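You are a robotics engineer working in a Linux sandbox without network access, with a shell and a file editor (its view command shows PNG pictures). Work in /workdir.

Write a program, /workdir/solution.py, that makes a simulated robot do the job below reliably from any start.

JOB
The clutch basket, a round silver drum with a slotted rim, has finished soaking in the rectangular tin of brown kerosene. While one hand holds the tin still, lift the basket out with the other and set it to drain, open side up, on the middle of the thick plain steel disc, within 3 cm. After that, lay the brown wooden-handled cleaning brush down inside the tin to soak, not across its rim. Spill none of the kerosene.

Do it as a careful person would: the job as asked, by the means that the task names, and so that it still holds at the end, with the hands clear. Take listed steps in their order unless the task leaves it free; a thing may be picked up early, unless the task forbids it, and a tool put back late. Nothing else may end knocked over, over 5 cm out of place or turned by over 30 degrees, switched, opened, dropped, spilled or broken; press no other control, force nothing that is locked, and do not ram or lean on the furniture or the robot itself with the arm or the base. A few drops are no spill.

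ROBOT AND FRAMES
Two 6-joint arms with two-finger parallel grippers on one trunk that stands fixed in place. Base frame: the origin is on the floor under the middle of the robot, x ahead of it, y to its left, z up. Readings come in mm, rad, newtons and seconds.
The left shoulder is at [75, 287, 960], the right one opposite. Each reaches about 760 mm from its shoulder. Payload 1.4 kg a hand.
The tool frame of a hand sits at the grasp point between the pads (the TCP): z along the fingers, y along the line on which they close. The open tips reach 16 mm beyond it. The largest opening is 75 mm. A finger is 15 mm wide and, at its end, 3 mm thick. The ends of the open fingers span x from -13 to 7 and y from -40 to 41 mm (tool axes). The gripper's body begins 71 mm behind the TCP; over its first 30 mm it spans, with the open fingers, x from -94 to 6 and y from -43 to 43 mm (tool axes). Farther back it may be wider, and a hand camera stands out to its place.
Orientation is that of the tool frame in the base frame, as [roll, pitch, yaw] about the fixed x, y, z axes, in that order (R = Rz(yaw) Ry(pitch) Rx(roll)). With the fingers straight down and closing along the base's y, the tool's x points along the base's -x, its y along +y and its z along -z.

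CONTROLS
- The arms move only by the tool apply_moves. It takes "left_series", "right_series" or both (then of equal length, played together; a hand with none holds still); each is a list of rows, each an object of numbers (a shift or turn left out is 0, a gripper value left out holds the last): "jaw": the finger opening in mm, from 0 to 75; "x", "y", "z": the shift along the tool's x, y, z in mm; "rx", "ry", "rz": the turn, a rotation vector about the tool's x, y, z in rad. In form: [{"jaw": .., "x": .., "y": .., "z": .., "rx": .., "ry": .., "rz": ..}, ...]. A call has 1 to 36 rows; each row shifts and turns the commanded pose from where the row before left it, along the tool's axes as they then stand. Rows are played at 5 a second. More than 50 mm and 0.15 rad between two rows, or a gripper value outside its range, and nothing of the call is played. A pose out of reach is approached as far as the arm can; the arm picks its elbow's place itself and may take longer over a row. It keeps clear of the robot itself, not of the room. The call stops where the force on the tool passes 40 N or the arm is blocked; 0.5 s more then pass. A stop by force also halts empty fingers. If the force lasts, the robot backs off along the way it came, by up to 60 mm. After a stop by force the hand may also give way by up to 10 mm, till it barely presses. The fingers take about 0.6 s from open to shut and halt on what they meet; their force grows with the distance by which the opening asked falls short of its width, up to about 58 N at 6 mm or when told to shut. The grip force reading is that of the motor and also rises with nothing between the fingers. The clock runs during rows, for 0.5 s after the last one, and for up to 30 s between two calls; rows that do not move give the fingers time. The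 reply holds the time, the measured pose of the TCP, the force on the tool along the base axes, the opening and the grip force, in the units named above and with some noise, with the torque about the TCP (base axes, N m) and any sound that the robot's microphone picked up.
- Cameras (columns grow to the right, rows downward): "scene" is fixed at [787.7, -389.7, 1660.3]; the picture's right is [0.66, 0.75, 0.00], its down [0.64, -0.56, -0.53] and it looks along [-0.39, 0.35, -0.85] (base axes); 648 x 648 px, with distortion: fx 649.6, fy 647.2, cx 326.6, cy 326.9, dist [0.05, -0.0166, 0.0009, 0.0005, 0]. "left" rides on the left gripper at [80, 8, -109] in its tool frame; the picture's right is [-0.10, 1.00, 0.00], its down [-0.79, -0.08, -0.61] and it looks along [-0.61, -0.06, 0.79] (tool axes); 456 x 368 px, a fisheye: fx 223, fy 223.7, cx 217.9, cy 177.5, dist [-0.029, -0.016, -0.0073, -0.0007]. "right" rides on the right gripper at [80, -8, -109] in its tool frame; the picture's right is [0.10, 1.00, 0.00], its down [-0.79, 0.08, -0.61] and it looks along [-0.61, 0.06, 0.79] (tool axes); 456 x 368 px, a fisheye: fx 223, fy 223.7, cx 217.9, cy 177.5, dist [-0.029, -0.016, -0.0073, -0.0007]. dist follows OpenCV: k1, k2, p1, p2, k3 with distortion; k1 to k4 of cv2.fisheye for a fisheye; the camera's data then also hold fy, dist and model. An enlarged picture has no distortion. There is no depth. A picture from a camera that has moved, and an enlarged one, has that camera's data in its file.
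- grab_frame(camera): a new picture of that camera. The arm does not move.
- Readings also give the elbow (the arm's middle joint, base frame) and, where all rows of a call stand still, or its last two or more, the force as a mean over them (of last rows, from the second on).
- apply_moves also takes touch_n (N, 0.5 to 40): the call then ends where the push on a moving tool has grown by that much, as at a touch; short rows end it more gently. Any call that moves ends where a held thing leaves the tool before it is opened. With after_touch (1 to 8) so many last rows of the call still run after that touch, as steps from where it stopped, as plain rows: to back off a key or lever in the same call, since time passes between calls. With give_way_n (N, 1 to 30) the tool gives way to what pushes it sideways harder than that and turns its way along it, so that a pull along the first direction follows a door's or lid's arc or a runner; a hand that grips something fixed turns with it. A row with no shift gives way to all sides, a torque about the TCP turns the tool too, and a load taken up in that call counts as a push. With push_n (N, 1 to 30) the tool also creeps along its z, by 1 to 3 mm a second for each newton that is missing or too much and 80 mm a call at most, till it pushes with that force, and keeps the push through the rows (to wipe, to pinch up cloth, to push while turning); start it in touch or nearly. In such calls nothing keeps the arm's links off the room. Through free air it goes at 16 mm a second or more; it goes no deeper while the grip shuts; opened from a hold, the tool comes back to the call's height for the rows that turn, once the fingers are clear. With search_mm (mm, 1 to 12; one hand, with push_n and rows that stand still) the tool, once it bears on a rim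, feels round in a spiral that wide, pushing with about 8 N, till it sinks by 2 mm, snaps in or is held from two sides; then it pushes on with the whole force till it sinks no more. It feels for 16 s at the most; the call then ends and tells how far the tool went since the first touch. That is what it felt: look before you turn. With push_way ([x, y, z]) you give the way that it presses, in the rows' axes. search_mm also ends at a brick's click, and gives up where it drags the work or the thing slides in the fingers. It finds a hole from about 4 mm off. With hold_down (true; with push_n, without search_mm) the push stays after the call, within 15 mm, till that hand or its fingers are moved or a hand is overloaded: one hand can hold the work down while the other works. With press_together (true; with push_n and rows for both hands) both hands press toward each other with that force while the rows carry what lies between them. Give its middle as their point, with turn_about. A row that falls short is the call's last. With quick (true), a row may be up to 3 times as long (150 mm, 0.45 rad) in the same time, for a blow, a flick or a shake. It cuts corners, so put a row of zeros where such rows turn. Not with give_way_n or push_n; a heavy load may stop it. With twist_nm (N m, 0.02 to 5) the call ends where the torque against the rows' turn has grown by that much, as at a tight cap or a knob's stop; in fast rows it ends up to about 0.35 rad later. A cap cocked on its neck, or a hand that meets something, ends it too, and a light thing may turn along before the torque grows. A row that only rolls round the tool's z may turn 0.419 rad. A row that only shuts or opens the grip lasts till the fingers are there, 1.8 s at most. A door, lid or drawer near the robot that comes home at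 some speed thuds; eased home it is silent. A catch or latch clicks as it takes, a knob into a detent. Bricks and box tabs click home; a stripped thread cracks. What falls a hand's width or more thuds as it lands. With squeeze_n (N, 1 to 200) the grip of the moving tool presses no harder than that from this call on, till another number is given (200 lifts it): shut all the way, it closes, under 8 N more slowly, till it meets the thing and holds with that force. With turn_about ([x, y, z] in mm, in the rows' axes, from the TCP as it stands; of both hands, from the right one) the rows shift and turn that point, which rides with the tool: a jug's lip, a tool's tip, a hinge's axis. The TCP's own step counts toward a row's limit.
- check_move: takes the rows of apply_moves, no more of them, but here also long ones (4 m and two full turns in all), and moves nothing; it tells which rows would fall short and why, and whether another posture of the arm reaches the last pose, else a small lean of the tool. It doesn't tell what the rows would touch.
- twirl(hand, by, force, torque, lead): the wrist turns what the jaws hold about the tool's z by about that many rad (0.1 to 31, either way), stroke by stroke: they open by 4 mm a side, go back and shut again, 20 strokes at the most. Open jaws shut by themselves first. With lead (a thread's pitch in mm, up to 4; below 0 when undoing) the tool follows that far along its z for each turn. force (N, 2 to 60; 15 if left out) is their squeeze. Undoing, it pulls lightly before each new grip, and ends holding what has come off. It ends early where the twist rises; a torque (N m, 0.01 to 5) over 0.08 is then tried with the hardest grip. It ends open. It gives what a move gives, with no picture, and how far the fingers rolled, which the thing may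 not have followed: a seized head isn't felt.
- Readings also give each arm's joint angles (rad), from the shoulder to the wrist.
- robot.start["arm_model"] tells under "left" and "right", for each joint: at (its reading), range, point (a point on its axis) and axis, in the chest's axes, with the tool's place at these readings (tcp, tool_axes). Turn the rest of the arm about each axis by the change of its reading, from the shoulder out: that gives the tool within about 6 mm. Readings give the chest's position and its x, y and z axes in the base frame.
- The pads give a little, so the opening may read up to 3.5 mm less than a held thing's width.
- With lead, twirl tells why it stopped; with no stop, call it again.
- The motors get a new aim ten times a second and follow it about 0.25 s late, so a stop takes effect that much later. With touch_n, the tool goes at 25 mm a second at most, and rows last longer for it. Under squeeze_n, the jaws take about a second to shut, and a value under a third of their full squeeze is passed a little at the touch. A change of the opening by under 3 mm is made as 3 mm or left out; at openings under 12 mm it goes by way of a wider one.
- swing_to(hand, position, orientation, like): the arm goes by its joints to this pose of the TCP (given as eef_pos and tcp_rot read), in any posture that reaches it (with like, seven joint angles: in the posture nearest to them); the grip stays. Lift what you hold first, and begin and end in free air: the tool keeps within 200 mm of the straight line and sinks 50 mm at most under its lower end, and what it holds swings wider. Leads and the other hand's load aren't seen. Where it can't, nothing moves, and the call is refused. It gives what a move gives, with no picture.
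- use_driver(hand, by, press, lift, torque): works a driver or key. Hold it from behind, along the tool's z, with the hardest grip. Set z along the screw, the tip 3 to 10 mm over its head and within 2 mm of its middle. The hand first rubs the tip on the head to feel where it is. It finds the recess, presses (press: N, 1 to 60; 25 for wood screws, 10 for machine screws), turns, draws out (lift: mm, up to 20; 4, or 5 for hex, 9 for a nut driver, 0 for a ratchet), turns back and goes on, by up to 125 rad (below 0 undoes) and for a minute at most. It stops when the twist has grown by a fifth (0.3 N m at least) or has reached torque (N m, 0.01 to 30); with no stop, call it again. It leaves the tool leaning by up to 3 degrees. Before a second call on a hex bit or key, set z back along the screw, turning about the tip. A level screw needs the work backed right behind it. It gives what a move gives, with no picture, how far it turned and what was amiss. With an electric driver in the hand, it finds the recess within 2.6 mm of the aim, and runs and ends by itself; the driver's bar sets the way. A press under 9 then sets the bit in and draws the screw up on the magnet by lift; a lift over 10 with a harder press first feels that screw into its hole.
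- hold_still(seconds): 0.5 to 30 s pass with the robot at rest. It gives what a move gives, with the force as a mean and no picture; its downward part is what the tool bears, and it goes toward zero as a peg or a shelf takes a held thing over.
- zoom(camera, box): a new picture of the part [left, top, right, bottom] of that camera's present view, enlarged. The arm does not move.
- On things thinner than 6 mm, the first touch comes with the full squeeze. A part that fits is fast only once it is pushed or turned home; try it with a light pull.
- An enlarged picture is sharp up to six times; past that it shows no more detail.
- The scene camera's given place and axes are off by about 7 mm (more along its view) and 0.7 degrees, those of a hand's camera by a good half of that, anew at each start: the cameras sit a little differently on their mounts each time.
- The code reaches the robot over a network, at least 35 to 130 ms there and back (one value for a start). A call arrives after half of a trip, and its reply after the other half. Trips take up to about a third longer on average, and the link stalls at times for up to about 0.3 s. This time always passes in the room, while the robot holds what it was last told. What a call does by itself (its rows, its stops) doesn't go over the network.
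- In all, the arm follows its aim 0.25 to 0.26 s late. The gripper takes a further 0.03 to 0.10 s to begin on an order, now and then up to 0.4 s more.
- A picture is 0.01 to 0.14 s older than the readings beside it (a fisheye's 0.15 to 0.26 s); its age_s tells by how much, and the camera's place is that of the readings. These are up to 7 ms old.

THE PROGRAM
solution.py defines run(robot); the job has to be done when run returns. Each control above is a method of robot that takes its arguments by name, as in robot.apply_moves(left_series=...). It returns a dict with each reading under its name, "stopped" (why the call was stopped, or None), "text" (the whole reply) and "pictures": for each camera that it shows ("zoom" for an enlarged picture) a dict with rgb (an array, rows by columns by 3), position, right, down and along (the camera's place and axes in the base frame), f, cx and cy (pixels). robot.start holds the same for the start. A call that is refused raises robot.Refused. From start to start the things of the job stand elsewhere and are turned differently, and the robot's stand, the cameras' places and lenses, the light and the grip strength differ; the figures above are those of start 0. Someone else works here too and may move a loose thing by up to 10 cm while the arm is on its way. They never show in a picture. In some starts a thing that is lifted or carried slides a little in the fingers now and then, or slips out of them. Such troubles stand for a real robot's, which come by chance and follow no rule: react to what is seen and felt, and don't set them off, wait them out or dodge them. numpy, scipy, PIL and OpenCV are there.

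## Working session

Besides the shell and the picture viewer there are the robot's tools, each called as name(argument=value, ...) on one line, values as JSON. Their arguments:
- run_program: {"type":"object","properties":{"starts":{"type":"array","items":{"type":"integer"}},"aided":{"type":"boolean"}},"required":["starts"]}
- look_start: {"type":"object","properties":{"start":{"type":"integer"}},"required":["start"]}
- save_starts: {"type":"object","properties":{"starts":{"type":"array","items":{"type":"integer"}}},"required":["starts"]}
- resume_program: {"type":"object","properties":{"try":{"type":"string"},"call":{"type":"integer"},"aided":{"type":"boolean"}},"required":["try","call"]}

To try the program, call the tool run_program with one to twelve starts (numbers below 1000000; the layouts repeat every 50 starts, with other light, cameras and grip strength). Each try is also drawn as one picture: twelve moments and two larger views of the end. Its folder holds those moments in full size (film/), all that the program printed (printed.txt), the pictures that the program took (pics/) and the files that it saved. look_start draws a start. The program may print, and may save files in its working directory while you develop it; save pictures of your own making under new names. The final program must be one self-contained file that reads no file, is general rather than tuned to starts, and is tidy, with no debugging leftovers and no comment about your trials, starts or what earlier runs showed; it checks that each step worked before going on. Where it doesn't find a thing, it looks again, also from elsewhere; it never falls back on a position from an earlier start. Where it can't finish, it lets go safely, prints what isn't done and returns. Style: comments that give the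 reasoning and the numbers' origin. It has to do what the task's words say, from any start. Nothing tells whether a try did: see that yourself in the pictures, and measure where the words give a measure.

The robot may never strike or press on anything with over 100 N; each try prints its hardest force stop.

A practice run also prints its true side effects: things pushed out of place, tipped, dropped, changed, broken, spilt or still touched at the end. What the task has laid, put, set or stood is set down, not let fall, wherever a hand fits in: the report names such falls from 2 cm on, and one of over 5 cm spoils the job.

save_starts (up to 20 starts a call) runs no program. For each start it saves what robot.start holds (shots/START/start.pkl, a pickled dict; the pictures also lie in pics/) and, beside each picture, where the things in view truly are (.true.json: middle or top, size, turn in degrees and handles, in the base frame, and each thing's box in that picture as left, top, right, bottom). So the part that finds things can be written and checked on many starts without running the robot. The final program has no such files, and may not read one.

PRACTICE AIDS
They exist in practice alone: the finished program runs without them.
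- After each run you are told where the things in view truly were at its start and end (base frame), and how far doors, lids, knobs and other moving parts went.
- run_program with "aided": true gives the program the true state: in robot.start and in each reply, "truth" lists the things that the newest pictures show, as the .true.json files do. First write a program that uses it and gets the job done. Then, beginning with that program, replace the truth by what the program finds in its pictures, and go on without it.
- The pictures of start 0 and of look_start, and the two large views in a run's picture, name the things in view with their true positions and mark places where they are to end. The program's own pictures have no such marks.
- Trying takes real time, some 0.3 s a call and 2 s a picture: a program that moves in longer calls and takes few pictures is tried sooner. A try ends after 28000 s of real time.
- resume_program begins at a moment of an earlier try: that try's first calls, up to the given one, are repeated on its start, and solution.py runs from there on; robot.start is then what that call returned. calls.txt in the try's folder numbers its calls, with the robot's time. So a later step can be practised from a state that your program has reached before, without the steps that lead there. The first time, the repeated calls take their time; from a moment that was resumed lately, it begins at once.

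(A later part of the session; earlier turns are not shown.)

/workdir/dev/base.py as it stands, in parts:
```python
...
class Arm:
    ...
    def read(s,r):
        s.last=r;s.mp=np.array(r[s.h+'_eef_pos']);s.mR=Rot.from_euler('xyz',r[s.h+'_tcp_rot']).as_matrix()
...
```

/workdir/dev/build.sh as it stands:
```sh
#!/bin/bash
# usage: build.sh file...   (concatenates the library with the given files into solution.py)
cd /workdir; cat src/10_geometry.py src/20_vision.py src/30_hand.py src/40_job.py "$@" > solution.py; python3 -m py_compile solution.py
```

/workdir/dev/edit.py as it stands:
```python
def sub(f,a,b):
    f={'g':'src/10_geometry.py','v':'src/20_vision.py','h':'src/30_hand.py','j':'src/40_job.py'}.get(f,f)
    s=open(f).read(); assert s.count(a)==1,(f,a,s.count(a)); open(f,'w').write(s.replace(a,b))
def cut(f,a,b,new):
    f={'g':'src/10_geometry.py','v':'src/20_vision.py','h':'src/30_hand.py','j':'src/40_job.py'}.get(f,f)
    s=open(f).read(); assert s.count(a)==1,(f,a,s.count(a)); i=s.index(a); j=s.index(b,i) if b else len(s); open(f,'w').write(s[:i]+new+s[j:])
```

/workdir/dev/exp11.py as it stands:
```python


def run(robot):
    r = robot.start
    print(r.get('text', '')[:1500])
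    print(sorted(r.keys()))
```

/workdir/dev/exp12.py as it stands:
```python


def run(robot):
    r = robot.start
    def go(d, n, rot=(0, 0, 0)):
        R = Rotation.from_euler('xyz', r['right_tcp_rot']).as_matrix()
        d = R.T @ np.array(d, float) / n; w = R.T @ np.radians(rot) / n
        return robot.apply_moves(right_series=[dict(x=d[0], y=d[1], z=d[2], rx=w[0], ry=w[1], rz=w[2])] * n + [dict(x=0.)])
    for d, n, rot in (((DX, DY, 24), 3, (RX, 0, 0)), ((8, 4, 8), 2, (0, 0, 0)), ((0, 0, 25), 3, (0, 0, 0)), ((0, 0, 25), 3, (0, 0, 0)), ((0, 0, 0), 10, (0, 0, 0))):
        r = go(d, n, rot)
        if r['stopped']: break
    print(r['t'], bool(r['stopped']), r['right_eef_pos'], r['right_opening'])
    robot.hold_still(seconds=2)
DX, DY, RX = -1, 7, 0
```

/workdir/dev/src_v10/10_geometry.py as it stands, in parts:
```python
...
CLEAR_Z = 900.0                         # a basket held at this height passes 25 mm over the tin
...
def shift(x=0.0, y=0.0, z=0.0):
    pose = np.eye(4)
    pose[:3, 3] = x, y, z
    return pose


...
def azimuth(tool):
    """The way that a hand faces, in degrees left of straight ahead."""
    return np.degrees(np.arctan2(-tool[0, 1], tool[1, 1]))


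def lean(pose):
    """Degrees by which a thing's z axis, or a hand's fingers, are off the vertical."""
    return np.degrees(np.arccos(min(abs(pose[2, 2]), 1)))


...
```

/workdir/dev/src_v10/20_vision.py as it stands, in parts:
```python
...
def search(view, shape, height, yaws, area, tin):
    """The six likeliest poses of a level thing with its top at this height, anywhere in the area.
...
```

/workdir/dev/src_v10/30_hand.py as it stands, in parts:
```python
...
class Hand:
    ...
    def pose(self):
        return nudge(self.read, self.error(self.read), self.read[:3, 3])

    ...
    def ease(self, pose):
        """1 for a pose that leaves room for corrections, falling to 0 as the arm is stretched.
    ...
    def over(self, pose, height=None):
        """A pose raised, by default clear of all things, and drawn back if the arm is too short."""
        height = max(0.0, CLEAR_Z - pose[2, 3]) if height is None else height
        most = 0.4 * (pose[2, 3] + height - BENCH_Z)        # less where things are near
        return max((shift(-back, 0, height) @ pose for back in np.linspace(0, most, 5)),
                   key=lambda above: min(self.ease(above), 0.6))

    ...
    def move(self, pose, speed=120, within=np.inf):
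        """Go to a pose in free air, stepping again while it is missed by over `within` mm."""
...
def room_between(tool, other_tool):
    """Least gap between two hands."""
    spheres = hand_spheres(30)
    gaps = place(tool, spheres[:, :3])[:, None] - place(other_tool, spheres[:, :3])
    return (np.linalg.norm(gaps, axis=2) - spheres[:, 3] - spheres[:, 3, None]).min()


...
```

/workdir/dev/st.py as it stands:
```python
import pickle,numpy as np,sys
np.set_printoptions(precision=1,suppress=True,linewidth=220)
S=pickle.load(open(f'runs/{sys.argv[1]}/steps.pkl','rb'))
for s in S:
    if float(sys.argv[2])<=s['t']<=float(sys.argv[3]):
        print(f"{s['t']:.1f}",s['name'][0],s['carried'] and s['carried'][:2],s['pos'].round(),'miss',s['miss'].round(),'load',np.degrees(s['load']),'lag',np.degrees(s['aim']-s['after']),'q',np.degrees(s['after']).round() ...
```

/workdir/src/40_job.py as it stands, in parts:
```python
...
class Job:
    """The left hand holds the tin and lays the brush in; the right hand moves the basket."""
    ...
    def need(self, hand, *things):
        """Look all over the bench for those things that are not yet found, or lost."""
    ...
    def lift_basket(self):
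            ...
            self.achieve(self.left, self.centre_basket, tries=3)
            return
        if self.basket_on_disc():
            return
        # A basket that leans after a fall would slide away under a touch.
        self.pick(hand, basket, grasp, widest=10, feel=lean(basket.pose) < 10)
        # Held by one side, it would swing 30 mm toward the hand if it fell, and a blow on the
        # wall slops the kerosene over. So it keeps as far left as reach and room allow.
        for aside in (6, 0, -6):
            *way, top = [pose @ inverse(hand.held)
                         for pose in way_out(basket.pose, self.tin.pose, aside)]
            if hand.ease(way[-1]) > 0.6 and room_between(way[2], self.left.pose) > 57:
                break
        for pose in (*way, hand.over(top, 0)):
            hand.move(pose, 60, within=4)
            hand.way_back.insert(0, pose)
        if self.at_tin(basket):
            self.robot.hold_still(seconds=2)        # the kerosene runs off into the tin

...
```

run_program(starts=[314,315,316,317,318,320,322,323,325,327,328,330], aided=true)

```text
start 314: the program ran to its end; ended at 424 s after 303 calls; force stops 0; side effects: spilled 61 ml or g; something was spilt; picture: runs/046_start314/film.png
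truly, at the start (base frame, mm): clutch basket middle [560.0, 20.0, 785.0], turned -90.0 degrees; kerosene wash tin middle [560.0, 20.0, 797.0], turned -90.0 degrees; steel anvil disc middle [522.0, -307.0, 773.0], turned 167.0 degrees; cleaning brush middle [601.0, 248.0, 767.0], turned 129.0 degrees
truly, at the end (base frame, mm): clutch basket middle [525.0, -307.0, 808.0], turned -99.0 degrees; kerosene wash tin middle [562.0, 17.0, 797.0], turned -91.0 degrees; steel anvil disc middle [522.0, -307.0, 773.0], turned 167.0 degrees; cleaning brush middle [544.0, 36.0, 779.0], turned -55.0 degrees
truly, parts that move: main bearing ring turns from 0 (shut) to 360 (open) degrees: 0 at the start, 0 to 0 on the way, 0 at the end; connecting rod turns from 0 (shut) to 360 (open) degrees: 0 at the start, 0 to 0 on the way, 0 at the end; lower bearing ring turns from 0 (shut) to 360 (open) degrees: 0 at the start, 0 to 0 on the way, 0 at the end
Trying again: the right hand stopped short: stopped in row 4 (right hand): the held thing left the tool; the commanded pose is now the measured one
The basket fell over the tin: kerosene may have been spilt.
Trying again: the left hand stopped short: stopped in row 7 (left hand): the held thing left the tool; the commanded pose is now the measured one
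Trying again: the left hand stopped short: stopped in row 8 (left hand): the held thing left the tool; the commanded pose is now the measured one
Trying again: the left hand stopped short: stopped in row 6 (left hand): the held thing left the tool; the commanded pose is now the measured one
Trying again: the left hand stopped short: stopped in row 7 (left hand): the held thing left the tool; the commanded pose is now the measured one
Trying again: the left hand stopped short: stopped in row 9 (left hand): the held thing left the tool; the commanded pose is now the measured one
Done: the basket drains on the disc and the brush soaks in the tin.

start 315: the program ran to its end; ended at 173 s after 120 calls; force stops 0; side effects: none; picture: runs/046_start315/film.png
truly, at the start (base frame, mm): clutch basket middle [610.0, -30.0, 785.0], turned -90.0 degrees; kerosene wash tin middle [610.0, -30.0, 797.0], turned -90.0 degrees; steel anvil disc middle [569.0, -323.0, 773.0], turned 49.0 degrees; cleaning brush middle [524.0, 265.0, 767.0], turned -22.0 degrees
truly, at the end (base frame, mm): clutch basket middle [560.0, -321.0, 808.0], turned -93.0 degrees; kerosene wash tin middle [610.0, -31.0, 797.0], turned -90.0 degrees; steel anvil disc middle [569.0, -323.0, 773.0], turned 49.0 degrees; cleaning brush middle [592.0, -13.0, 780.0], turned -55.0 degrees
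truly, parts that move: connecting rod turns from 0 (shut) to 360 (open) degrees: 0 at the start, 0 to 0 on the way, 0 at the end
Trying again: the right hand does not get to where it is sent
Done: the basket drains on the disc and the brush soaks in the tin.

start 316: the program ran to its end; ended at 236 s after 159 calls; force stops 0; side effects: none; picture: runs/046_start316/film.png
truly, at the start (base frame, mm): clutch basket middle [560.0, 70.0, 785.0], turned -90.0 degrees; kerosene wash tin middle [560.0, 70.0, 797.0], turned -90.0 degrees; steel anvil disc middle [575.0, -217.0, 773.0], turned -93.0 degrees; cleaning brush middle [593.0, 302.0, 767.0], turned 176.0 degrees
truly, at the end (base frame, mm): clutch basket middle [576.0, -216.0, 808.0], turned -92.0 degrees; kerosene wash tin middle [560.0, 70.0, 797.0], turned -90.0 degrees; steel anvil disc middle [575.0, -217.0, 773.0], turned -93.0 degrees; cleaning brush middle [548.0, 89.0, 780.0], turned -58.0 degrees
truly, parts that move: connecting rod turns from 0 (shut) to 360 (open) degrees: 0 at the start, 0 to 0 on the way, 0 at the end; main bearing ring turns from 0 (shut) to 360 (open) degrees: 0 at the start, 0 to 0 on the way, 0 at the end; lower bearing ring turns from 0 (shut) to 360 (open) degrees: 0 at the start, 0 to 0 on the way, 0 at the end
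Trying again: the left hand stopped short: stopped in row 10 (left hand): the held thing left the tool; the commanded pose is now the measured one
Trying again: the left hand stopped short: stopped in row 3 (left hand): the held thing left the tool; the commanded pose is now the measured one
Done: the basket drains on the disc and the brush soaks in the tin.

start 317: the program ran to its end; ended at 184 s after 133 calls; force stops 0; side effects: none; picture: runs/046_start317/film.png
truly, at the start (base frame, mm): clutch basket middle [560.0, 20.0, 785.0], turned -90.0 degrees; kerosene wash tin middle [560.0, 20.0, 797.0], turned -90.0 degrees; steel anvil disc middle [622.0, -260.0, 773.0], turned -130.0 degrees; cleaning brush middle [460.0, 300.0, 767.0], turned 2.0 degrees
truly, at the end (base frame, mm): clutch basket middle [631.0, -257.0, 808.0], turned -103.0 degrees; kerosene wash tin middle [564.0, 20.0, 797.0], turned -89.0 degrees; steel anvil disc middle [622.0, -260.0, 773.0], turned -130.0 degrees; cleaning brush middle [549.0, 37.0, 780.0], turned -56.0 degrees
truly, parts that move: connecting rod turns from 0 (shut) to 360 (open) degrees: 0 at the start, 0 to 0 on the way, 0 at the end
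Trying again: the left hand stopped short: stopped in row 5 (left hand): the held thing left the tool; the commanded pose is now the measured one
Done: the basket drains on the disc and the brush soaks in the tin.

start 318: the program ran to its end; ended at 165 s after 108 calls; force stops 0; side effects: none; picture: runs/046_start318/film.png
truly, at the start (base frame, mm): clutch basket middle [560.0, -30.0, 785.0], turned -90.0 degrees; kerosene wash tin middle [560.0, -30.0, 797.0], turned -90.0 degrees; steel anvil disc middle [609.0, -303.0, 773.0], turned -31.0 degrees; cleaning brush middle [497.0, 360.0, 767.0], turned -106.0 degrees
truly, at the end (base frame, mm): clutch basket middle [607.0, -301.0, 808.0], turned -91.0 degrees; kerosene wash tin middle [561.0, -32.0, 797.0], turned -90.0 degrees; steel anvil disc middle [609.0, -303.0, 773.0], turned -31.0 degrees; cleaning brush middle [545.0, -14.0, 780.0], turned -56.0 degrees
Done: the basket drains on the disc and the brush soaks in the tin.

start 320: the program ran to its end; ended at 258 s after 187 calls; force stops 0; side effects: none; picture: runs/046_start320/film.png
truly, at the start (base frame, mm): clutch basket middle [560.0, -30.0, 785.0], turned -90.0 degrees; kerosene wash tin middle [560.0, -30.0, 797.0], turned -90.0 degrees; steel anvil disc middle [549.0, -319.0, 773.0], turned 131.0 degrees; cleaning brush middle [476.0, 185.0, 767.0], turned 170.0 degrees
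truly, at the end (base frame, mm): clutch basket middle [558.0, -318.0, 808.0], turned -99.0 degrees; kerosene wash tin middle [561.0, -32.0, 797.0], turned -90.0 degrees; steel anvil disc middle [549.0, -319.0, 773.0], turned 131.0 degrees; cleaning brush middle [544.0, -13.0, 780.0], turned -55.0 degrees
truly, parts that move: main bearing ring turns from 0 (shut) to 360 (open) degrees: 0 at the start, 0 to 0 on the way, 0 at the end; lower bearing ring turns from 0 (shut) to 360 (open) degrees: 0 at the start, 0 to 0 on the way, 0 at the end; connecting rod turns from 0 (shut) to 360 (open) degrees: 0 at the start, 0 to 0 on the way, 0 at the end
Trying again: the right hand stopped short: stopped in row 3 (right hand): the held thing left the tool; the commanded pose is now the measured one
The basket fell over the tin: kerosene may have been spilt.
Trying again: the right hand stopped short: stopped in row 2 (right hand): the held thing left the tool; the commanded pose is now the measured one
The basket fell over the tin: kerosene may have been spilt.
Done: the basket drains on the disc and the brush soaks in the tin.

start 322: the program ran to its end; ended at 150 s after 95 calls; force stops 0; side effects: none; picture: runs/046_start322/film.png
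truly, at the start (base frame, mm): clutch basket middle [510.0, -30.0, 785.0], turned -90.0 degrees; kerosene wash tin middle [510.0, -30.0, 797.0], turned -90.0 degrees; steel anvil disc middle [566.0, -250.0, 773.0], turned -106.0 degrees; cleaning brush middle [400.0, 147.0, 767.0], turned 10.0 degrees
truly, at the end (base frame, mm): clutch basket middle [564.0, -257.0, 808.0], turned -91.0 degrees; kerosene wash tin middle [510.0, -30.0, 797.0], turned -90.0 degrees; steel anvil disc middle [566.0, -250.0, 773.0], turned -106.0 degrees; cleaning brush middle [494.0, -11.0, 780.0], turned -58.0 degrees
truly, parts that move: connecting rod turns from 0 (shut) to 360 (open) degrees: 0 at the start, 0 to 0 on the way, 0 at the end; main bearing ring turns from 0 (shut) to 360 (open) degrees: 0 at the start, 0 to 0 on the way, 0 at the end; lower bearing ring turns from 0 (shut) to 360 (open) degrees: 0 at the start, 0 to 0 on the way, 0 at the end
Done: the basket drains on the disc and the brush soaks in the tin.

start 323: the program ran to its end; ended at 147 s after 100 calls; force stops 0; side effects: none; picture: runs/046_start323/film.png
truly, at the start (base frame, mm): clutch basket middle [510.0, 20.0, 785.0], turned -90.0 degrees; kerosene wash tin middle [510.0, 20.0, 797.0], turned -90.0 degrees; steel anvil disc middle [554.0, -176.0, 773.0], turned -159.0 degrees; cleaning brush middle [537.0, 292.0, 767.0], turned -30.0 degrees
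truly, at the end (base frame, mm): clutch basket middle [550.0, -176.0, 808.0], turned -91.0 degrees; kerosene wash tin middle [511.0, 19.0, 797.0], turned -91.0 degrees; steel anvil disc middle [554.0, -176.0, 773.0], turned -159.0 degrees; cleaning brush middle [493.0, 38.0, 780.0], turned -56.0 degrees
truly, parts that move: connecting rod turns from 0 (shut) to 360 (open) degrees: 0 at the start, 0 to 0 on the way, 0 at the end; lower bearing ring turns from 0 (shut) to 360 (open) degrees: 0 at the start, 0 to 0 on the way, 0 at the end
Done: the basket drains on the disc and the brush soaks in the tin.

start 325: the program ran to its end; ended at 147 s after 98 calls; force stops 0; side effects: none; picture: runs/046_start325/film.png
truly, at the start (base frame, mm): clutch basket middle [560.0, -30.0, 785.0], turned -90.0 degrees; kerosene wash tin middle [560.0, -30.0, 797.0], turned -90.0 degrees; steel anvil disc middle [646.0, -385.0, 773.0], turned -49.0 degrees; cleaning brush middle [578.0, 189.0, 767.0], turned 10.0 degrees
truly, at the end (base frame, mm): clutch basket middle [644.0, -385.0, 808.0], turned -91.0 degrees; kerosene wash tin middle [561.0, -31.0, 797.0], turned -91.0 degrees; steel anvil disc middle [646.0, -385.0, 773.0], turned -49.0 degrees; cleaning brush middle [543.0, -12.0, 780.0], turned -58.0 degrees
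truly, parts that move: main bearing ring turns from 0 (shut) to 360 (open) degrees: 0 at the start, 0 to 0 on the way, 0 at the end
Done: the basket drains on the disc and the brush soaks in the tin.

start 327: the program ran to its end; ended at 209 s after 135 calls; force stops 0; side effects: none; picture: runs/046_start327/film.png
truly, at the start (base frame, mm): clutch basket middle [510.0, 20.0, 785.0], turned -90.0 degrees; kerosene wash tin middle [510.0, 20.0, 797.0], turned -90.0 degrees; steel anvil disc middle [427.0, -285.0, 773.0], turned -125.0 degrees; cleaning brush middle [420.0, 229.0, 767.0], turned 142.0 degrees
truly, at the end (base frame, mm): clutch basket middle [420.0, -282.0, 808.0], turned -90.0 degrees; kerosene wash tin middle [511.0, 19.0, 797.0], turned -91.0 degrees; steel anvil disc middle [427.0, -285.0, 773.0], turned -125.0 degrees; cleaning brush middle [494.0, 37.0, 780.0], turned -56.0 degrees
truly, parts that move: connecting rod turns from 0 (shut) to 360 (open) degrees: 0 at the start, 0 to 0 on the way, 0 at the end
Done: the basket drains on the disc and the brush soaks in the tin.

start 328: the program ran to its end; ended at 304 s after 211 calls; force stops 0; side effects: none; picture: runs/046_start328/film.png
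truly, at the start (base frame, mm): clutch basket middle [560.0, -30.0, 785.0], turned -90.0 degrees; kerosene wash tin middle [560.0, -30.0, 797.0], turned -90.0 degrees; steel anvil disc middle [484.0, -379.0, 773.0], turned -115.0 degrees; cleaning brush middle [603.0, 235.0, 767.0], turned -119.0 degrees
truly, at the end (base frame, mm): clutch basket middle [492.0, -381.0, 808.0], turned -105.0 degrees; kerosene wash tin middle [562.0, -31.0, 797.0], turned -91.0 degrees; steel anvil disc middle [484.0, -379.0, 773.0], turned -115.0 degrees; cleaning brush middle [547.0, -12.0, 780.0], turned -57.0 degrees
truly, parts that move: main bearing ring turns from 0 (shut) to 360 (open) degrees: 0 at the start, 0 to 0 on the way, 0 at the end; connecting rod turns from 0 (shut) to 360 (open) degrees: 0 at the start, 0 to 0 on the way, 0 at the end; lower bearing ring turns from 0 (shut) to 360 (open) degrees: 0 at the start, 0 to 0 on the way, 0 at the end
Trying again: the left hand stopped short: stopped in row 6 (left hand): the held thing left the tool; the commanded pose is now the measured one
Trying again: the left hand stopped short: stopped in row 7 (left hand): the held thing left the tool; the commanded pose is now the measured one
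Trying again: the left hand stopped short: stopped in row 7 (left hand): the held thing left the tool; the commanded pose is now the measured one
Done: the basket drains on the disc and the brush soaks in the tin.

start 330: the program ran to its end; ended at 322 s after 224 calls; force stops 0; side effects: none; picture: runs/046_start330/film.png
truly, at the start (base frame, mm): clutch basket middle [610.0, 20.0, 785.0], turned -90.0 degrees; kerosene wash tin middle [610.0, 20.0, 797.0], turned -90.0 degrees; steel anvil disc middle [623.0, -324.0, 773.0], turned 175.0 degrees; cleaning brush middle [580.0, 227.0, 767.0], turned -151.0 degrees
truly, at the end (base frame, mm): clutch basket middle [619.0, -323.0, 808.0], turned -92.0 degrees; kerosene wash tin middle [610.0, 20.0, 797.0], turned -90.0 degrees; steel anvil disc middle [623.0, -324.0, 773.0], turned 175.0 degrees; cleaning brush middle [592.0, 39.0, 780.0], turned -56.0 degrees
Trying again: the right hand stopped short: stopped in row 12 (right hand): the held thing left the tool; the commanded pose is now the measured one
Trying again: the right hand stopped short: stopped in row 3 (right hand): the held thing left the tool; the commanded pose is now the measured one
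Trying again: the left hand stopped short: stopped in row 10 (left hand): the held thing left the tool; the commanded pose is now the measured one
Done: the basket drains on the disc and the brush soaks in the tin.
```

```bash
cd /workdir; sed -n '/right grip/,+9p' runs/046_start314/log.txt | head -10 | cut -c1-170; python3 dev/st.py 046_start314 45 80 | grep " r " | cut -c1-68 | tail -16; grep -B3 -A3 "does not get" runs/046_start315/log.txt | cut -c1-170;  python3 dev/st.py 046_start315 55 80 | grep " r ba" | cut -c1-115 | head -16
```

```text
 52.9 right grip 5.8
 57.3 right MISS [550.  -41.  810.1] az-14 t32 [-5.3 -3.2 -4.7 -1.1  1.5  0.5] [ 0.1 -2.1 -1.4 -2.6 -0.1  0.4]
 63.1   ! play the right hand stopped short: stopped in row 4 (right hand): the held thing left the tool; the commanded pose is now the measured one
 63.1   ! move the right hand stopped short: stopped in row 4 (right hand): the held thing left the tool; the commanded pose is now the measured one
 66.2 right release [565.4 -26.2 915.7] az-14 t38
 68.1 right anchor [ 0.  -0.4  0.   0.2  0.1  0. ] [ 1.3 -0.3 -9.3 -0.2  0.7  0.2]
 68.1 #12 spot tin right m0.67 [565.7  16.9 835. ] y0 p-0 r0 hand [ 0.1 -0.1 -1.1  0.  -0.4 -0. ] T[560.0, 19.0, 797.0] y-90.0 s0
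 68.1 #13 spot basket right m0.69 [556.6  -4.6 807. ] y-6 p-0 r0 hand [-0.   0.1 -1.8  0.1  0.2 -0.1] T[551.0, -3.0, 785.0] y-96.0 s0
 70.1 right plan [535.3 -61.3 799. ] az-21 t47
 71.8 #14 spot tin right m0.75 [565.   17.9 835. ] y-0 p-0 r0 hand [ 0.  -0.1  2.1  0.3 -0.5  0. ] T[561.0, 19.0, 797.0] y-90.0 s0
48.4 r None [551. -43. 796.] miss [-1. -0.  2.  0. -0. -0.] load [ 0
49.5 r None [551. -43. 792.] miss [ 1. -0.  5.  0. -0.  0.] load [ 0
50.5 r None [551. -43. 788.] miss [ 1. -0.  8.  0. -0.  0.] load [ 0
51.6 r None [551. -43. 797.] miss [-1. -0.  2. -0.  0.  0.] load [ 0
54.3 r ba [550. -41. 810.] miss [-4. -2. -9. -1.  1. -0.] load [ 0.1
55.3 r ba [550. -41. 810.] miss [-6. -4. -7. -1.  2.  0.] load [ 0.1
56.3 r ba [550. -41. 810.] miss [-7. -3. -6. -1.  2.  0.] load [ 0.1
57.3 r ba [550. -41. 810.] miss [-5. -3. -5. -1.  2.  0.] load [ 0.1
58.5 r ba [549. -39. 825.] miss [-1. -2. -3. -1.  0.  0.] load [ 0.1
59.5 r ba [549. -39. 825.] miss [ 0.  0.  1. -0.  0.  0.] load [ 0.1
60.9 r ba [549. -37. 850.] miss [ -5.  -3. -10.  -1.   2.   0.] load
61.9 r ba [549. -37. 850.] miss [-1. -0. -2. -0.  1. -0.] load [ 0.2
64.6 r None [567. -25. 926.] miss [ -1.  -1. -10.  -0.   1.  -0.] lo
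67.2 r None [565. -26. 916.] miss [-1. -0. -2. -0.  0. -0.] load [-0
71.8 r None [493. -45. 914.] miss [ 1. -1.  2.  0.  0.  0.] load [ 0
76.2 r None [ 300. -220. 1010.] miss [-3. -2.  1. -1. -0. -0.] load 
 57.9 right touch 4.3 [ 2.1  1.6  4.3  0.4 -0.6  0. ]
 60.5 right grip 5.2
 64.7 right MISS [608.  -96.8 820.9] az-13 t41 [-4.  -1.3 -4.5 -0.3  1.   0.3] [ 0.  -2.3 -0.5 -2.7  0.6 -0. ]
 81.5   ! move the right hand does not get to where it is sent
 84.8 right MISS [592.7 -97.7 924.8] az-13 t43 [ 0.9  0.5  7.4  0.3 -0.6  0. ] [ 0.  -3.6 -1.5 -5.6  0.4  1.5]
 85.7 right anchor [ 0.  -1.3 -1.3 -3.9  0.   0.8] [-21.  -10.5 -32.8  -4.1   7.3   1. ]
 85.7 right plan [ 545.7 -376.1  833. ] az-12 t41
61.7 r ba [608. -97. 821.] miss [-5. -1. -7. -1.  2.  0.] load [ 0.  -0.1 -1.   0.5 -0.2 -0.2] lag [ 0.  -2.1  0.5 
62.7 r ba [608. -97. 821.] miss [-4. -3. -7. -1.  2.  0.] load [ 0.  -1.5  0.1 -1.4 -0.2 -0.2] lag [ 0.1 -2.7  0.8 
63.7 r ba [608. -97. 821.] miss [-5. -2. -7. -0.  1.  0.] load [ 0.  -2.1  0.4 -2.7  0.  -0.2] lag [ 0.2 -2.9 -0.2 
64.7 r ba [608. -97. 821.] miss [-4. -1. -5. -0.  1.  0.] load [ 0.  -2.3  0.2 -2.7  0.3 -0.1] lag [ 0.1 -2.8 -0.8 
65.9 r ba [608. -97. 836.] miss [ -9.  -5. -12.  -2.   2.  -0.] load [ 0.  -2.3 -0.5 -2.7  0.6 -0. ] lag [ 0.  -3.4
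67.1 r ba [608. -97. 836.] miss [-2. -3. -2. -1.  1.  0.] load [ 0.  -2.8 -1.5 -3.1  0.6  0.2] lag [ 0.1 -3.5 -1.7 
68.2 r ba [608. -97. 836.] miss [-2. -0.  1. -0.  0.  0.] load [ 0.  -2.9 -1.5 -3.8  0.4  0.7] lag [ 0.1 -3.2 -1.6 
69.6 r ba [607. -97. 861.] miss [ -6.  -4. -11.  -1.   2.   0.] load [ 0.  -2.9 -1.5 -3.9  0.3  0.9] lag [ 0.1 -4.2
70.8 r ba [607. -97. 861.] miss [-2.  0.  4. -0.  0.  0.] load [ 0.  -3.6 -2.  -4.   0.3  1. ] lag [ 0.  -3.6 -2.5 
71.8 r ba [607. -97. 861.] miss [-0. -1.  4. -0. -0.  0.] load [ 0.  -3.6 -2.1 -4.5  0.3  1.1] lag [-0.1 -2.3 -2.9 
72.8 r ba [607. -97. 861.] miss [-0. -0.  4.  0. -0.  0.] load [ 0.  -2.9 -2.6 -4.5  0.3  1.3] lag [ 0.1 -1.9 -2.9 
74.0 r ba [607. -97. 885.] miss [-1. -0. -6. -1.  1.  0.] load [ 0.  -2.5 -2.6 -4.5  0.3  1.4] lag [ 0.1 -3.  -2.  
75.0 r ba [607. -97. 885.] miss [-1. -0. -6. -0.  1. -0.] load [ 0.  -2.5 -2.3 -4.5  0.3  1.5] lag [ 0.  -3.9 -1.5 
76.1 r ba [607. -97. 885.] miss [-1. -0. -5. -0.  1.  0.] load [ 0.  -3.3 -1.9 -5.   0.3  1.5] lag [ 0.1 -4.5 -1.3 
77.1 r ba [607. -97. 885.] miss [-0. -1.  1.  0. -0.  0.] load [ 0.  -3.9 -1.6 -5.2  0.4  1.5] lag [ 0.1 -3.6 -2.7 
78.3 r ba [607. -99. 910.] miss [ 2. -0. -5.  0. -0. -0.] load [ 0.  -3.9 -2.3 -5.   0.4  1.5] lag [ 0.  -3.6 -3.2 
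```

```bash
cd /workdir && python3 dev/st.py 046_start315 77 86 | cut -c1-185; awk '$2>57 && $2<67' runs/046_start314/calls.txt | cut -d' ' -f1,2 | tr '\n' ';'; printf '\n\ndef run(robot):\n    robot.hold_still(seconds=2)\n' > dev/exp11.py; dev/build.sh dev/exp11.py
```

```text
77.1 r ba [607. -97. 885.] miss [-0. -1.  1.  0. -0.  0.] load [ 0.  -3.9 -1.6 -5.2  0.4  1.5] lag [ 0.1 -3.6 -2.7 -4.6  0.5  1.6] q [ 27.  57.  48.  44. 118.  30.]
78.3 r ba [607. -99. 910.] miss [ 2. -0. -5.  0. -0. -0.] load [ 0.  -3.9 -2.3 -5.   0.4  1.5] lag [ 0.  -3.6 -3.2 -3.5  0.2  1.3] q [ 26.  58.  42.  50. 118.  29.]
79.5 r ba [607. -99. 910.] miss [ 1.  1.  9.  0. -0.  0.] load [ 0.  -3.9 -2.9 -3.9  0.4  1.5] lag [ 0.2 -4.9 -0.3 -5.7  0.3  1.7] q [ 27.  58.  38.  53. 118.  29.]
80.5 r ba [607. -99. 910.] miss [-3. -2.  3.  0. -0.  0.] load [ 0.  -4.3 -0.7 -5.4  0.4  1.5] lag [ 0.1 -3.1 -3.  -4.7  0.7  1.7] q [ 26.  56.  44.  50. 118.  29.]
81.5 r ba [607. -99. 910.] miss [ 2.  2. 15.  1. -1.  0.] load [ 0.  -3.7 -2.6 -5.   0.4  1.5] lag [ 0.1 -2.5 -1.3 -5.6  0.7  1.6] q [ 27.  57.  39.  52. 118.  29.]
82.8 r ba [593. -98. 925.] miss [ -4.  -1. -15.  -1.   2.   0.] load [ 0.  -3.1 -1.7 -5.2  0.4  1.5] lag [ 0.1 -4.6 -2.4 -5.5  0.6  1.8] q [ 27.  52.  52.  47. 118.  30.]
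83.8 r ba [593. -98. 925.] miss [ 1. -0.  8.  0. -1. -0.] load [ 0.  -4.  -2.  -5.2  0.4  1.5] lag [ 0.  -4.  -1.9 -5.3  0.3  1.5] q [ 27.  51.  50.  47. 118.  30.]
84.8 r ba [593. -98. 925.] miss [ 1.  0.  7.  0. -1.  0.] load [ 0.  -4.  -2.  -5.2  0.4  1.5] lag [ 0.2 -3.  -1.1 -5.9  0.6  1.6] q [ 27.  51.  50.  47. 118.  30.]
35 57.3;36 58.5;37 59.5;38 60.9;39 61.9;40 63.1;41 64.6;42 66.2;
```

resume_program(try="runs/046_start314", call=40)

```text
start 314: the program ran to its end; ended at 66 s after 1 calls; force stops 0; side effects: spilled 61 ml or g; wash tin is still touched; something was spilt; clutch basket was let fall 3 cm into its place; picture: runs/047_start314/film.png
truly, at the start (base frame, mm): clutch basket middle [560.0, 20.0, 785.0], turned -90.0 degrees; kerosene wash tin middle [560.0, 20.0, 797.0], turned -90.0 degrees; steel anvil disc middle [522.0, -307.0, 773.0], turned 167.0 degrees; cleaning brush middle [601.0, 248.0, 767.0], turned 129.0 degrees
truly, at the end (base frame, mm): clutch basket middle [551.0, -3.0, 785.0], turned -96.0 degrees; kerosene wash tin middle [560.0, 19.0, 797.0], turned -90.0 degrees; steel anvil disc middle [522.0, -307.0, 773.0], turned 167.0 degrees; cleaning brush middle [601.0, 249.0, 767.0], turned 130.0 degrees; gear shift shaft middle [739.0, -143.0, 766.0], turned -90.0 degrees; main bearing ring middle [982.0, -24.0, 886.0], turned to 0.0 degrees (shut 0.0, open 360.0); crankshaft middle [982.0, -24.0, 883.0], turned -90.0 degrees; lower bearing ring middle [982.0, -24.0, 816.0], turned to 0.0 degrees (shut 0.0, open 360.0); connecting rod middle [991.0, -61.0, 851.0], turned to 0.0 degrees (shut 0.0, open 360.0); flywheel rotor middle [982.0, -24.0, 786.0], turned -90.0 degrees
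truly, parts that move: main bearing ring turns from 0 (shut) to 360 (open) degrees: 0 at the start, 0 to 0 on the way, 0 at the end; connecting rod turns from 0 (shut) to 360 (open) degrees: 0 at the start, 0 to 0 on the way, 0 at the end; lower bearing ring turns from 0 (shut) to 360 (open) degrees: 0 at the start, 0 to 0 on the way, 0 at the end
```

```bash
cd /workdir && python3 - <<'E'
s=open('dev/exp12.py').read()
s=s.replace("        if r['stopped']: break\n","""        if r['stopped']: break
        if n == 2:
            R = Rotation.from_euler('xyz', r['right_tcp_rot']).as_matrix(); d = R.T @ np.array([0, 40., 0])
            def P(h):
                m = shift(*r[h + '_eef_pos']); m[:3, :3] = Rotation.from_euler('xyz', r[h + '_tcp_rot']).as_matrix(); return m
            print(round(room_between(P('right'), P('left'))), robot.check_move(right_series=[dict(x=d[0], y=d[1], z=d[2])])['text'][:160])
""").replace("DX, DY, RX = -1, 7, 0","DX, DY, RX = -1, 9, 0")
open('dev/exp12.py','w').write(s)
E
dev/build.sh dev/exp12.py
```

```text
(no output)
```

resume_program(try="runs/046_start314", call=37)

```text
start 314: the program ran to its end; ended at 65 s after 3 calls; force stops 0; side effects: wash tin is still touched; clutch basket was let fall 3 cm into its place; picture: runs/048_start314/film.png
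truly, at the start (base frame, mm): clutch basket middle [560.0, 20.0, 785.0], turned -90.0 degrees; kerosene wash tin middle [560.0, 20.0, 797.0], turned -90.0 degrees; steel anvil disc middle [522.0, -307.0, 773.0], turned 167.0 degrees; cleaning brush middle [601.0, 248.0, 767.0], turned 129.0 degrees
truly, at the end (base frame, mm): clutch basket middle [553.0, 6.0, 785.0], turned -94.0 degrees; kerosene wash tin middle [561.0, 20.0, 797.0], turned -90.0 degrees; steel anvil disc middle [522.0, -307.0, 773.0], turned 167.0 degrees; cleaning brush middle [601.0, 248.0, 767.0], turned 129.0 degrees; gear shift shaft middle [739.0, -143.0, 766.0], turned -90.0 degrees; main bearing ring middle [982.0, -24.0, 886.0], turned to 0.0 degrees (shut 0.0, open 360.0); crankshaft middle [982.0, -24.0, 883.0], turned -90.0 degrees; lower bearing ring middle [982.0, -24.0, 816.0], turned to 0.0 degrees (shut 0.0, open 360.0); connecting rod middle [991.0, -61.0, 851.0], turned to 0.0 degrees (shut 0.0, open 360.0); flywheel rotor middle [982.0, -24.0, 786.0], turned -90.0 degrees; cylinder head middle [967.0, 143.0, 806.0], turned -93.0 degrees
truly, parts that move: main bearing ring turns from 0 (shut) to 360 (open) degrees: 0 at the start, 0 to 0 on the way, 0 at the end; connecting rod turns from 0 (shut) to 360 (open) degrees: 0 at the start, 0 to 0 on the way, 0 at the end; lower bearing ring turns from 0 (shut) to 360 (open) degrees: 0 at the start, 0 to 0 on the way, 0 at the end
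62.6 True [575.8, -13.9, 906.3] 0.0
```

```bash
cd /workdir && cat > dev/exp14.py <<'E'

# development only: how near the robot lets the two arms come during the lift
def run(robot):
    import re
    job = Job(robot); h = job.right; move = h.move; out = []
    def m(pose, *a, **k):
        move(pose, *a, **k)
        if h.carried and pose[2, 3] > 840:
            d = h.command[:3, :3].T @ np.array([0, 60., 0])
            t = robot.check_move(right_series=[dict(x=d[0], y=d[1], z=d[2])])['text']
            g = re.search(r'(arm would[^;]*|out of reach[^;]*);? short by ([\d.]+)', t)
            b = h.pose @ h.held
            out.append(f"c{b[1,3]-job.tin.pose[1,3]:.0f} room{room_between(h.pose, job.left.pose):.0f} e{h.ease(h.pose):.1f} " + (f"{g[1][-9:]} {60-float(g[2]):.0f}" if g else t[:90]))
    h.move = m
    try:
        job.need(job.left, job.tin); job.lift_basket()
    except Trouble as t: out.append('slip')
    print(f'az{azimuth(h.pose):.0f} t{lean(h.pose):.0f}', ' | '.join(out))
E
dev/build.sh dev/exp14.py
```

```text
(no output)
```

run_program(starts=[158,151,152,150], aided=true)

```text
start 158: the program ran to its end; ended at 66 s after 46 calls; force stops 0; side effects: basket is still touched; wash tin is still touched; picture: runs/049_start158/film.png
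truly, at the start (base frame, mm): clutch basket middle [560.0, 70.0, 785.0], turned -90.0 degrees; kerosene wash tin middle [560.0, 70.0, 797.0], turned -90.0 degrees; steel anvil disc middle [479.0, -279.0, 773.0], turned -148.0 degrees; cleaning brush middle [568.0, 351.0, 767.0], turned -19.0 degrees
truly, at the end (base frame, mm): clutch basket middle [559.0, 69.0, 886.0], turned -90.0 degrees; kerosene wash tin middle [560.0, 70.0, 797.0], turned -90.0 degrees; steel anvil disc middle [479.0, -279.0, 773.0], turned -148.0 degrees; cleaning brush middle [568.0, 351.0, 767.0], turned -19.0 degrees; gear shift shaft middle [739.0, -92.0, 766.0], turned -90.0 degrees; main bearing ring middle [982.0, 26.0, 886.0], turned to 0.0 degrees (shut 0.0, open 360.0); crankshaft middle [982.0, 26.0, 883.0], turned -90.0 degrees
truly, parts that move: lower bearing ring turns from 0 (shut) to 360 (open) degrees: 0 at the start, 0 to 0 on the way, 0 at the end; connecting rod turns from 0 (shut) to 360 (open) degrees: 0 at the start, 0 to 0 on the way, 0 at the end; main bearing ring turns from 0 (shut) to 360 (open) degrees: 0 at the start, 0 to 0 on the way, 0 at the end
az-14 t41 c6 room59 e1.0 right hand would fall short: row 1 (row 1: the arm is stretched; short by 27.0 mm and 0.0  | c4 room61 e0.8 right hand would fall short: row 1 (row 1: the arm is stretched; short by 36.0 mm and 0.0  | c-2 room74 e0.7 right hand would fall short: row 1 (row 1: the arm can't take that pose from this posture;

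start 151: the program ran to its end; ended at 62 s after 40 calls; force stops 0; side effects: basket is still touched; wash tin is still touched; picture: runs/049_start151/film.png
truly, at the start (base frame, mm): clutch basket middle [610.0, -30.0, 785.0], turned -90.0 degrees; kerosene wash tin middle [610.0, -30.0, 797.0], turned -90.0 degrees; steel anvil disc middle [662.0, -244.0, 773.0], turned 113.0 degrees; cleaning brush middle [684.0, 243.0, 767.0], turned 105.0 degrees
truly, at the end (base frame, mm): clutch basket middle [609.0, -36.0, 879.0], turned -93.0 degrees; kerosene wash tin middle [611.0, -31.0, 797.0], turned -91.0 degrees; steel anvil disc middle [662.0, -244.0, 773.0], turned 113.0 degrees; cleaning brush middle [684.0, 243.0, 767.0], turned 105.0 degrees; gear shift shaft middle [789.0, -193.0, 766.0], turned -90.0 degrees; crankshaft middle [1032.0, -74.0, 883.0], turned -90.0 degrees; flywheel rotor middle [1032.0, -74.0, 786.0], turned -90.0 degrees
truly, parts that move: connecting rod turns from 0 (shut) to 360 (open) degrees: 0 at the start, 0 to 0 on the way, 0 at the end
az-19 t38 c-7 room49 e1.0 every row is in reach | c-6 room49 e1.0 every row is in reach | c-6 room57 e1.0 right hand would fall short: row 1 (row 1: the arm is stretched; short by 8.0 mm and 0.0 r

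start 152: the program ran to its end; ended at 72 s after 51 calls; force stops 0; side effects: basket is still touched; wash tin is still touched; picture: runs/049_start152/film.png
truly, at the start (base frame, mm): clutch basket middle [610.0, 20.0, 785.0], turned -90.0 degrees; kerosene wash tin middle [610.0, 20.0, 797.0], turned -90.0 degrees; steel anvil disc middle [612.0, -326.0, 773.0], turned 150.0 degrees; cleaning brush middle [512.0, 241.0, 767.0], turned -125.0 degrees
truly, at the end (base frame, mm): clutch basket middle [593.0, 9.0, 883.0], turned -91.0 degrees; kerosene wash tin middle [610.0, 20.0, 797.0], turned -90.0 degrees; steel anvil disc middle [612.0, -326.0, 773.0], turned 150.0 degrees; cleaning brush middle [512.0, 241.0, 767.0], turned -125.0 degrees; gear shift shaft middle [789.0, -143.0, 766.0], turned -90.0 degrees
az-14 t44 c-5 room70 e0.6 right hand would fall short: row 1 (row 1: the arm is stretched; short by 35.0 mm and 0.0  | c-6 room72 e0.4 right hand would fall short: row 1 (row 1: the arm is stretched; short by 43.0 mm and 0.0  | c-7 room79 e0.6 right hand would fall short: row 1 (row 1: the arm is stretched; short by 38.0 mm and 0.0

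start 150: the program ran to its end; ended at 65 s after 47 calls; force stops 0; side effects: basket is still touched; wash tin is still touched; picture: runs/049_start150/film.png
truly, at the start (base frame, mm): clutch basket middle [560.0, 20.0, 785.0], turned -90.0 degrees; kerosene wash tin middle [560.0, 20.0, 797.0], turned -90.0 degrees; steel anvil disc middle [532.0, -298.0, 773.0], turned -87.0 degrees; cleaning brush middle [501.0, 243.0, 767.0], turned 112.0 degrees
truly, at the end (base frame, mm): clutch basket middle [548.0, 17.0, 883.0], turned -92.0 degrees; kerosene wash tin middle [561.0, 20.0, 797.0], turned -90.0 degrees; steel anvil disc middle [532.0, -298.0, 773.0], turned -87.0 degrees; cleaning brush middle [501.0, 243.0, 767.0], turned 112.0 degrees; gear shift shaft middle [739.0, -142.0, 766.0], turned -90.0 degrees; crankshaft middle [982.0, -24.0, 883.0], turned -90.0 degrees
truly, parts that move: connecting rod turns from 0 (shut) to 360 (open) degrees: 0 at the start, 0 to 0 on the way, 0 at the end
az-14 t33 c6 room59 e0.9 right hand would fall short: row 1 (row 1: the arm can't take that pose from this posture; | c6 room62 e0.6 right hand would fall short: row 1 (row 1: the arm can't take that pose from this posture; | c-2 room77 e0.9 right hand would fall short: row 1 (row 1: the arm can't take that pose from this posture;
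```

```bash
cd /workdir && cat > /tmp/e.py <<'E'
from edit import *
sub('j','for aside in (6, 0, -6):','for aside in (10, 5, 0, -6):')
sub('j','hand.ease(way[-1]) > 0.6 and room_between(way[2], self.left.pose) > 57:','hand.ease(way[-1]) > 0.3 and room_between(way[2], self.left.pose) > 35:')
sub('j','''        for pose in (*way, hand.over(top, 0)):
            hand.move(pose, 60, within=4)
''','''        for pose in (*way, hand.over(top, 0)):
            hand.move(pose, 60, within=4 if pose[2, 3] < CLEAR_Z - 10 else 8)
''')
E
PYTHONPATH=dev python3 /tmp/e.py; sed -i 's/else t\[:90\]/else t[-70:] if "other" in t else ""/' dev/exp14.py; sed -i "s/except Trouble as t: out.append('slip')/except Trouble as t: out.append(str(t)[:70])/" dev/exp14.py; dev/build.sh dev/exp14.py
```

```text
(no output)
```

run_program(starts=[154,11,24,151,152,160,158], aided=true)

```text
start 154: the program ran to its end; ended at 63 s after 41 calls; force stops 0; side effects: basket is still touched; wash tin is still touched; picture: runs/050_start154/film.png
truly, at the start (base frame, mm): clutch basket middle [510.0, 70.0, 785.0], turned -90.0 degrees; kerosene wash tin middle [510.0, 70.0, 797.0], turned -90.0 degrees; steel anvil disc middle [364.0, -166.0, 773.0], turned -16.0 degrees; cleaning brush middle [504.0, 306.0, 767.0], turned -6.0 degrees
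truly, at the end (base frame, mm): clutch basket middle [508.0, 69.0, 881.0], turned -90.0 degrees; kerosene wash tin middle [510.0, 70.0, 797.0], turned -90.0 degrees; steel anvil disc middle [364.0, -166.0, 773.0], turned -16.0 degrees; cleaning brush middle [504.0, 306.0, 767.0], turned -6.0 degrees; gear shift shaft middle [689.0, -93.0, 766.0], turned -90.0 degrees; crankshaft middle [932.0, 26.0, 883.0], turned -90.0 degrees
az-13 t26 c11 room53 e0.9  | c11 room60 e0.6  | c1 room70 e0.6

start 11: the program ran to its end; ended at 62 s after 40 calls; force stops 0; side effects: basket is still touched; wash tin is still touched; picture: runs/050_start11/film.png
truly, at the start (base frame, mm): clutch basket middle [510.0, 70.0, 785.0], turned -90.0 degrees; kerosene wash tin middle [510.0, 70.0, 797.0], turned -90.0 degrees; steel anvil disc middle [560.0, -204.0, 773.0], turned -160.0 degrees; cleaning brush middle [499.0, 315.0, 767.0], turned -178.0 degrees
truly, at the end (base frame, mm): clutch basket middle [503.0, 63.0, 886.0], turned -99.0 degrees; kerosene wash tin middle [511.0, 70.0, 797.0], turned -90.0 degrees; steel anvil disc middle [560.0, -204.0, 773.0], turned -160.0 degrees; cleaning brush middle [499.0, 315.0, 767.0], turned -178.0 degrees; gear shift shaft middle [689.0, -93.0, 766.0], turned -90.0 degrees; crankshaft middle [932.0, 26.0, 883.0], turned -90.0 degrees
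truly, parts that move: connecting rod turns from 0 (shut) to 360 (open) degrees: 0 at the start, 0 to 0 on the way, 0 at the end
az-17 t29 c10 room56 e0.8  | c10 room61 e0.6  | c-3 room78 e0.9

start 24: the program ran to its end; ended at 69 s after 46 calls; force stops 0; side effects: basket is still touched; wash tin is still touched; picture: runs/050_start24/film.png
truly, at the start (base frame, mm): clutch basket middle [510.0, 70.0, 785.0], turned -90.0 degrees; kerosene wash tin middle [510.0, 70.0, 797.0], turned -90.0 degrees; steel anvil disc middle [567.0, -153.0, 773.0], turned -134.0 degrees; cleaning brush middle [431.0, 424.0, 767.0], turned -106.0 degrees
truly, at the end (base frame, mm): clutch basket middle [498.0, 75.0, 871.0], turned -92.0 degrees; kerosene wash tin middle [510.0, 69.0, 798.0], turned -90.0 degrees; steel anvil disc middle [567.0, -153.0, 773.0], turned -134.0 degrees; cleaning brush middle [431.0, 424.0, 767.0], turned -106.0 degrees; gear shift shaft middle [689.0, -93.0, 766.0], turned -90.0 degrees; main bearing ring middle [932.0, 26.0, 886.0], turned to 0.0 degrees (shut 0.0, open 360.0); crankshaft middle [932.0, 26.0, 883.0], turned -90.0 degrees; lower bearing ring middle [932.0, 26.0, 816.0], turned to 0.0 degrees (shut 0.0, open 360.0); flywheel rotor middle [932.0, 26.0, 786.0], turned -90.0 degrees; connecting rod middle [941.0, -11.0, 851.0], turned to 0.0 degrees (shut 0.0, open 360.0); cylinder head middle [917.0, 193.0, 806.0], turned -93.0 degrees
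truly, parts that move: connecting rod turns from 0 (shut) to 360 (open) degrees: 0 at the start, 0 to 0 on the way, 0 at the end; main bearing ring turns from 0 (shut) to 360 (open) degrees: 0 at the start, 0 to 0 on the way, 0 at the end; lower bearing ring turns from 0 (shut) to 360 (open) degrees: 0 at the start, 0 to 0 on the way, 0 at the end
az12 t26 c10 room40 e0.8  | c8 room42 e0.6  | c-1 room52 e0.8

start 151: the program ran to its end; ended at 65 s after 42 calls; force stops 0; side effects: basket is still touched; wash tin is still touched; picture: runs/050_start151/film.png
truly, at the start (base frame, mm): clutch basket middle [610.0, -30.0, 785.0], turned -90.0 degrees; kerosene wash tin middle [610.0, -30.0, 797.0], turned -90.0 degrees; steel anvil disc middle [662.0, -244.0, 773.0], turned 113.0 degrees; cleaning brush middle [684.0, 243.0, 767.0], turned 105.0 degrees
truly, at the end (base frame, mm): clutch basket middle [608.0, -30.0, 882.0], turned -92.0 degrees; kerosene wash tin middle [611.0, -31.0, 797.0], turned -90.0 degrees; steel anvil disc middle [662.0, -244.0, 773.0], turned 113.0 degrees; cleaning brush middle [684.0, 243.0, 767.0], turned 105.0 degrees; gear shift shaft middle [789.0, -193.0, 766.0], turned -90.0 degrees; crankshaft middle [1032.0, -74.0, 883.0], turned -90.0 degrees; flywheel rotor middle [1032.0, -74.0, 786.0], turned -90.0 degrees
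az-19 t38 c3 room40 e1.0 other arm 50 | c4 room40 e1.0 other arm 44 | c-0 room53 e1.0

start 152: the program ran to its end; ended at 71 s after 48 calls; force stops 0; side effects: basket is still touched; wash tin is still touched; picture: runs/050_start152/film.png
truly, at the start (base frame, mm): clutch basket middle [610.0, 20.0, 785.0], turned -90.0 degrees; kerosene wash tin middle [610.0, 20.0, 797.0], turned -90.0 degrees; steel anvil disc middle [612.0, -326.0, 773.0], turned 150.0 degrees; cleaning brush middle [512.0, 241.0, 767.0], turned -125.0 degrees
truly, at the end (base frame, mm): clutch basket middle [597.0, 13.0, 888.0], turned -92.0 degrees; kerosene wash tin middle [610.0, 20.0, 797.0], turned -90.0 degrees; steel anvil disc middle [612.0, -326.0, 773.0], turned 150.0 degrees; cleaning brush middle [512.0, 241.0, 767.0], turned -125.0 degrees; gear shift shaft middle [789.0, -143.0, 766.0], turned -90.0 degrees
truly, parts that move: lower bearing ring turns from 0 (shut) to 360 (open) degrees: 0 at the start, 0 to 0 on the way, 0 at the end; connecting rod turns from 0 (shut) to 360 (open) degrees: 0 at the start, 0 to 0 on the way, 0 at the end
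az-13 t45 c-6 room69 e0.6  | c-5 room69 e0.4  | c-5 room77 e0.7

start 160: the program ran to its end; ended at 71 s after 51 calls; force stops 0; side effects: basket is still touched; wash tin is still touched; picture: runs/050_start160/film.png
truly, at the start (base frame, mm): clutch basket middle [610.0, 70.0, 785.0], turned -90.0 degrees; kerosene wash tin middle [610.0, 70.0, 797.0], turned -90.0 degrees; steel anvil disc middle [685.0, -264.0, 773.0], turned -174.0 degrees; cleaning brush middle [521.0, 359.0, 767.0], turned -136.0 degrees
truly, at the end (base frame, mm): clutch basket middle [593.0, 69.0, 883.0], turned -92.0 degrees; kerosene wash tin middle [610.0, 70.0, 797.0], turned -90.0 degrees; steel anvil disc middle [685.0, -264.0, 773.0], turned -174.0 degrees; cleaning brush middle [521.0, 359.0, 767.0], turned -136.0 degrees; gear shift shaft middle [789.0, -92.0, 766.0], turned -90.0 degrees; main bearing ring middle [1032.0, 26.0, 886.0], turned to 0.0 degrees (shut 0.0, open 360.0); crankshaft middle [1032.0, 26.0, 883.0], turned -90.0 degrees; lower bearing ring middle [1032.0, 26.0, 816.0], turned to 0.0 degrees (shut 0.0, open 360.0); connecting rod middle [1041.0, -11.0, 851.0], turned to 0.0 degrees (shut 0.0, open 360.0); flywheel rotor middle [1032.0, 26.0, 786.0], turned -90.0 degrees; cylinder head middle [1017.0, 193.0, 806.0], turned -93.0 degrees
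truly, parts that move: main bearing ring turns from 0 (shut) to 360 (open) degrees: 0 at the start, 0 to 0 on the way, 0 at the end; lower bearing ring turns from 0 (shut) to 360 (open) degrees: 0 at the start, 0 to 0 on the way, 0 at the end; connecting rod turns from 0 (shut) to 360 (open) degrees: 0 at the start, 0 to 0 on the way, 0 at the end
az13 t49 c9 room70 e0.7  | c10 room70 e0.5  | c-2 room87 e1.0

start 158: the program ran to its end; ended at 70 s after 51 calls; force stops 0; side effects: basket is still touched; wash tin is still touched; picture: runs/050_start158/film.png
truly, at the start (base frame, mm): clutch basket middle [560.0, 70.0, 785.0], turned -90.0 degrees; kerosene wash tin middle [560.0, 70.0, 797.0], turned -90.0 degrees; steel anvil disc middle [479.0, -279.0, 773.0], turned -148.0 degrees; cleaning brush middle [568.0, 351.0, 767.0], turned -19.0 degrees
truly, at the end (base frame, mm): clutch basket middle [555.0, 68.0, 875.0], turned -91.0 degrees; kerosene wash tin middle [560.0, 70.0, 797.0], turned -90.0 degrees; steel anvil disc middle [479.0, -279.0, 773.0], turned -148.0 degrees; cleaning brush middle [568.0, 351.0, 767.0], turned -19.0 degrees; gear shift shaft middle [739.0, -92.0, 766.0], turned -90.0 degrees; crankshaft middle [982.0, 26.0, 883.0], turned -90.0 degrees
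truly, parts that move: connecting rod turns from 0 (shut) to 360 (open) degrees: 0 at the start, 0 to 0 on the way, 0 at the end
az-12 t41 c9 room62 e0.8  | c10 room65 e0.5  | c-3 room80 e0.6
```

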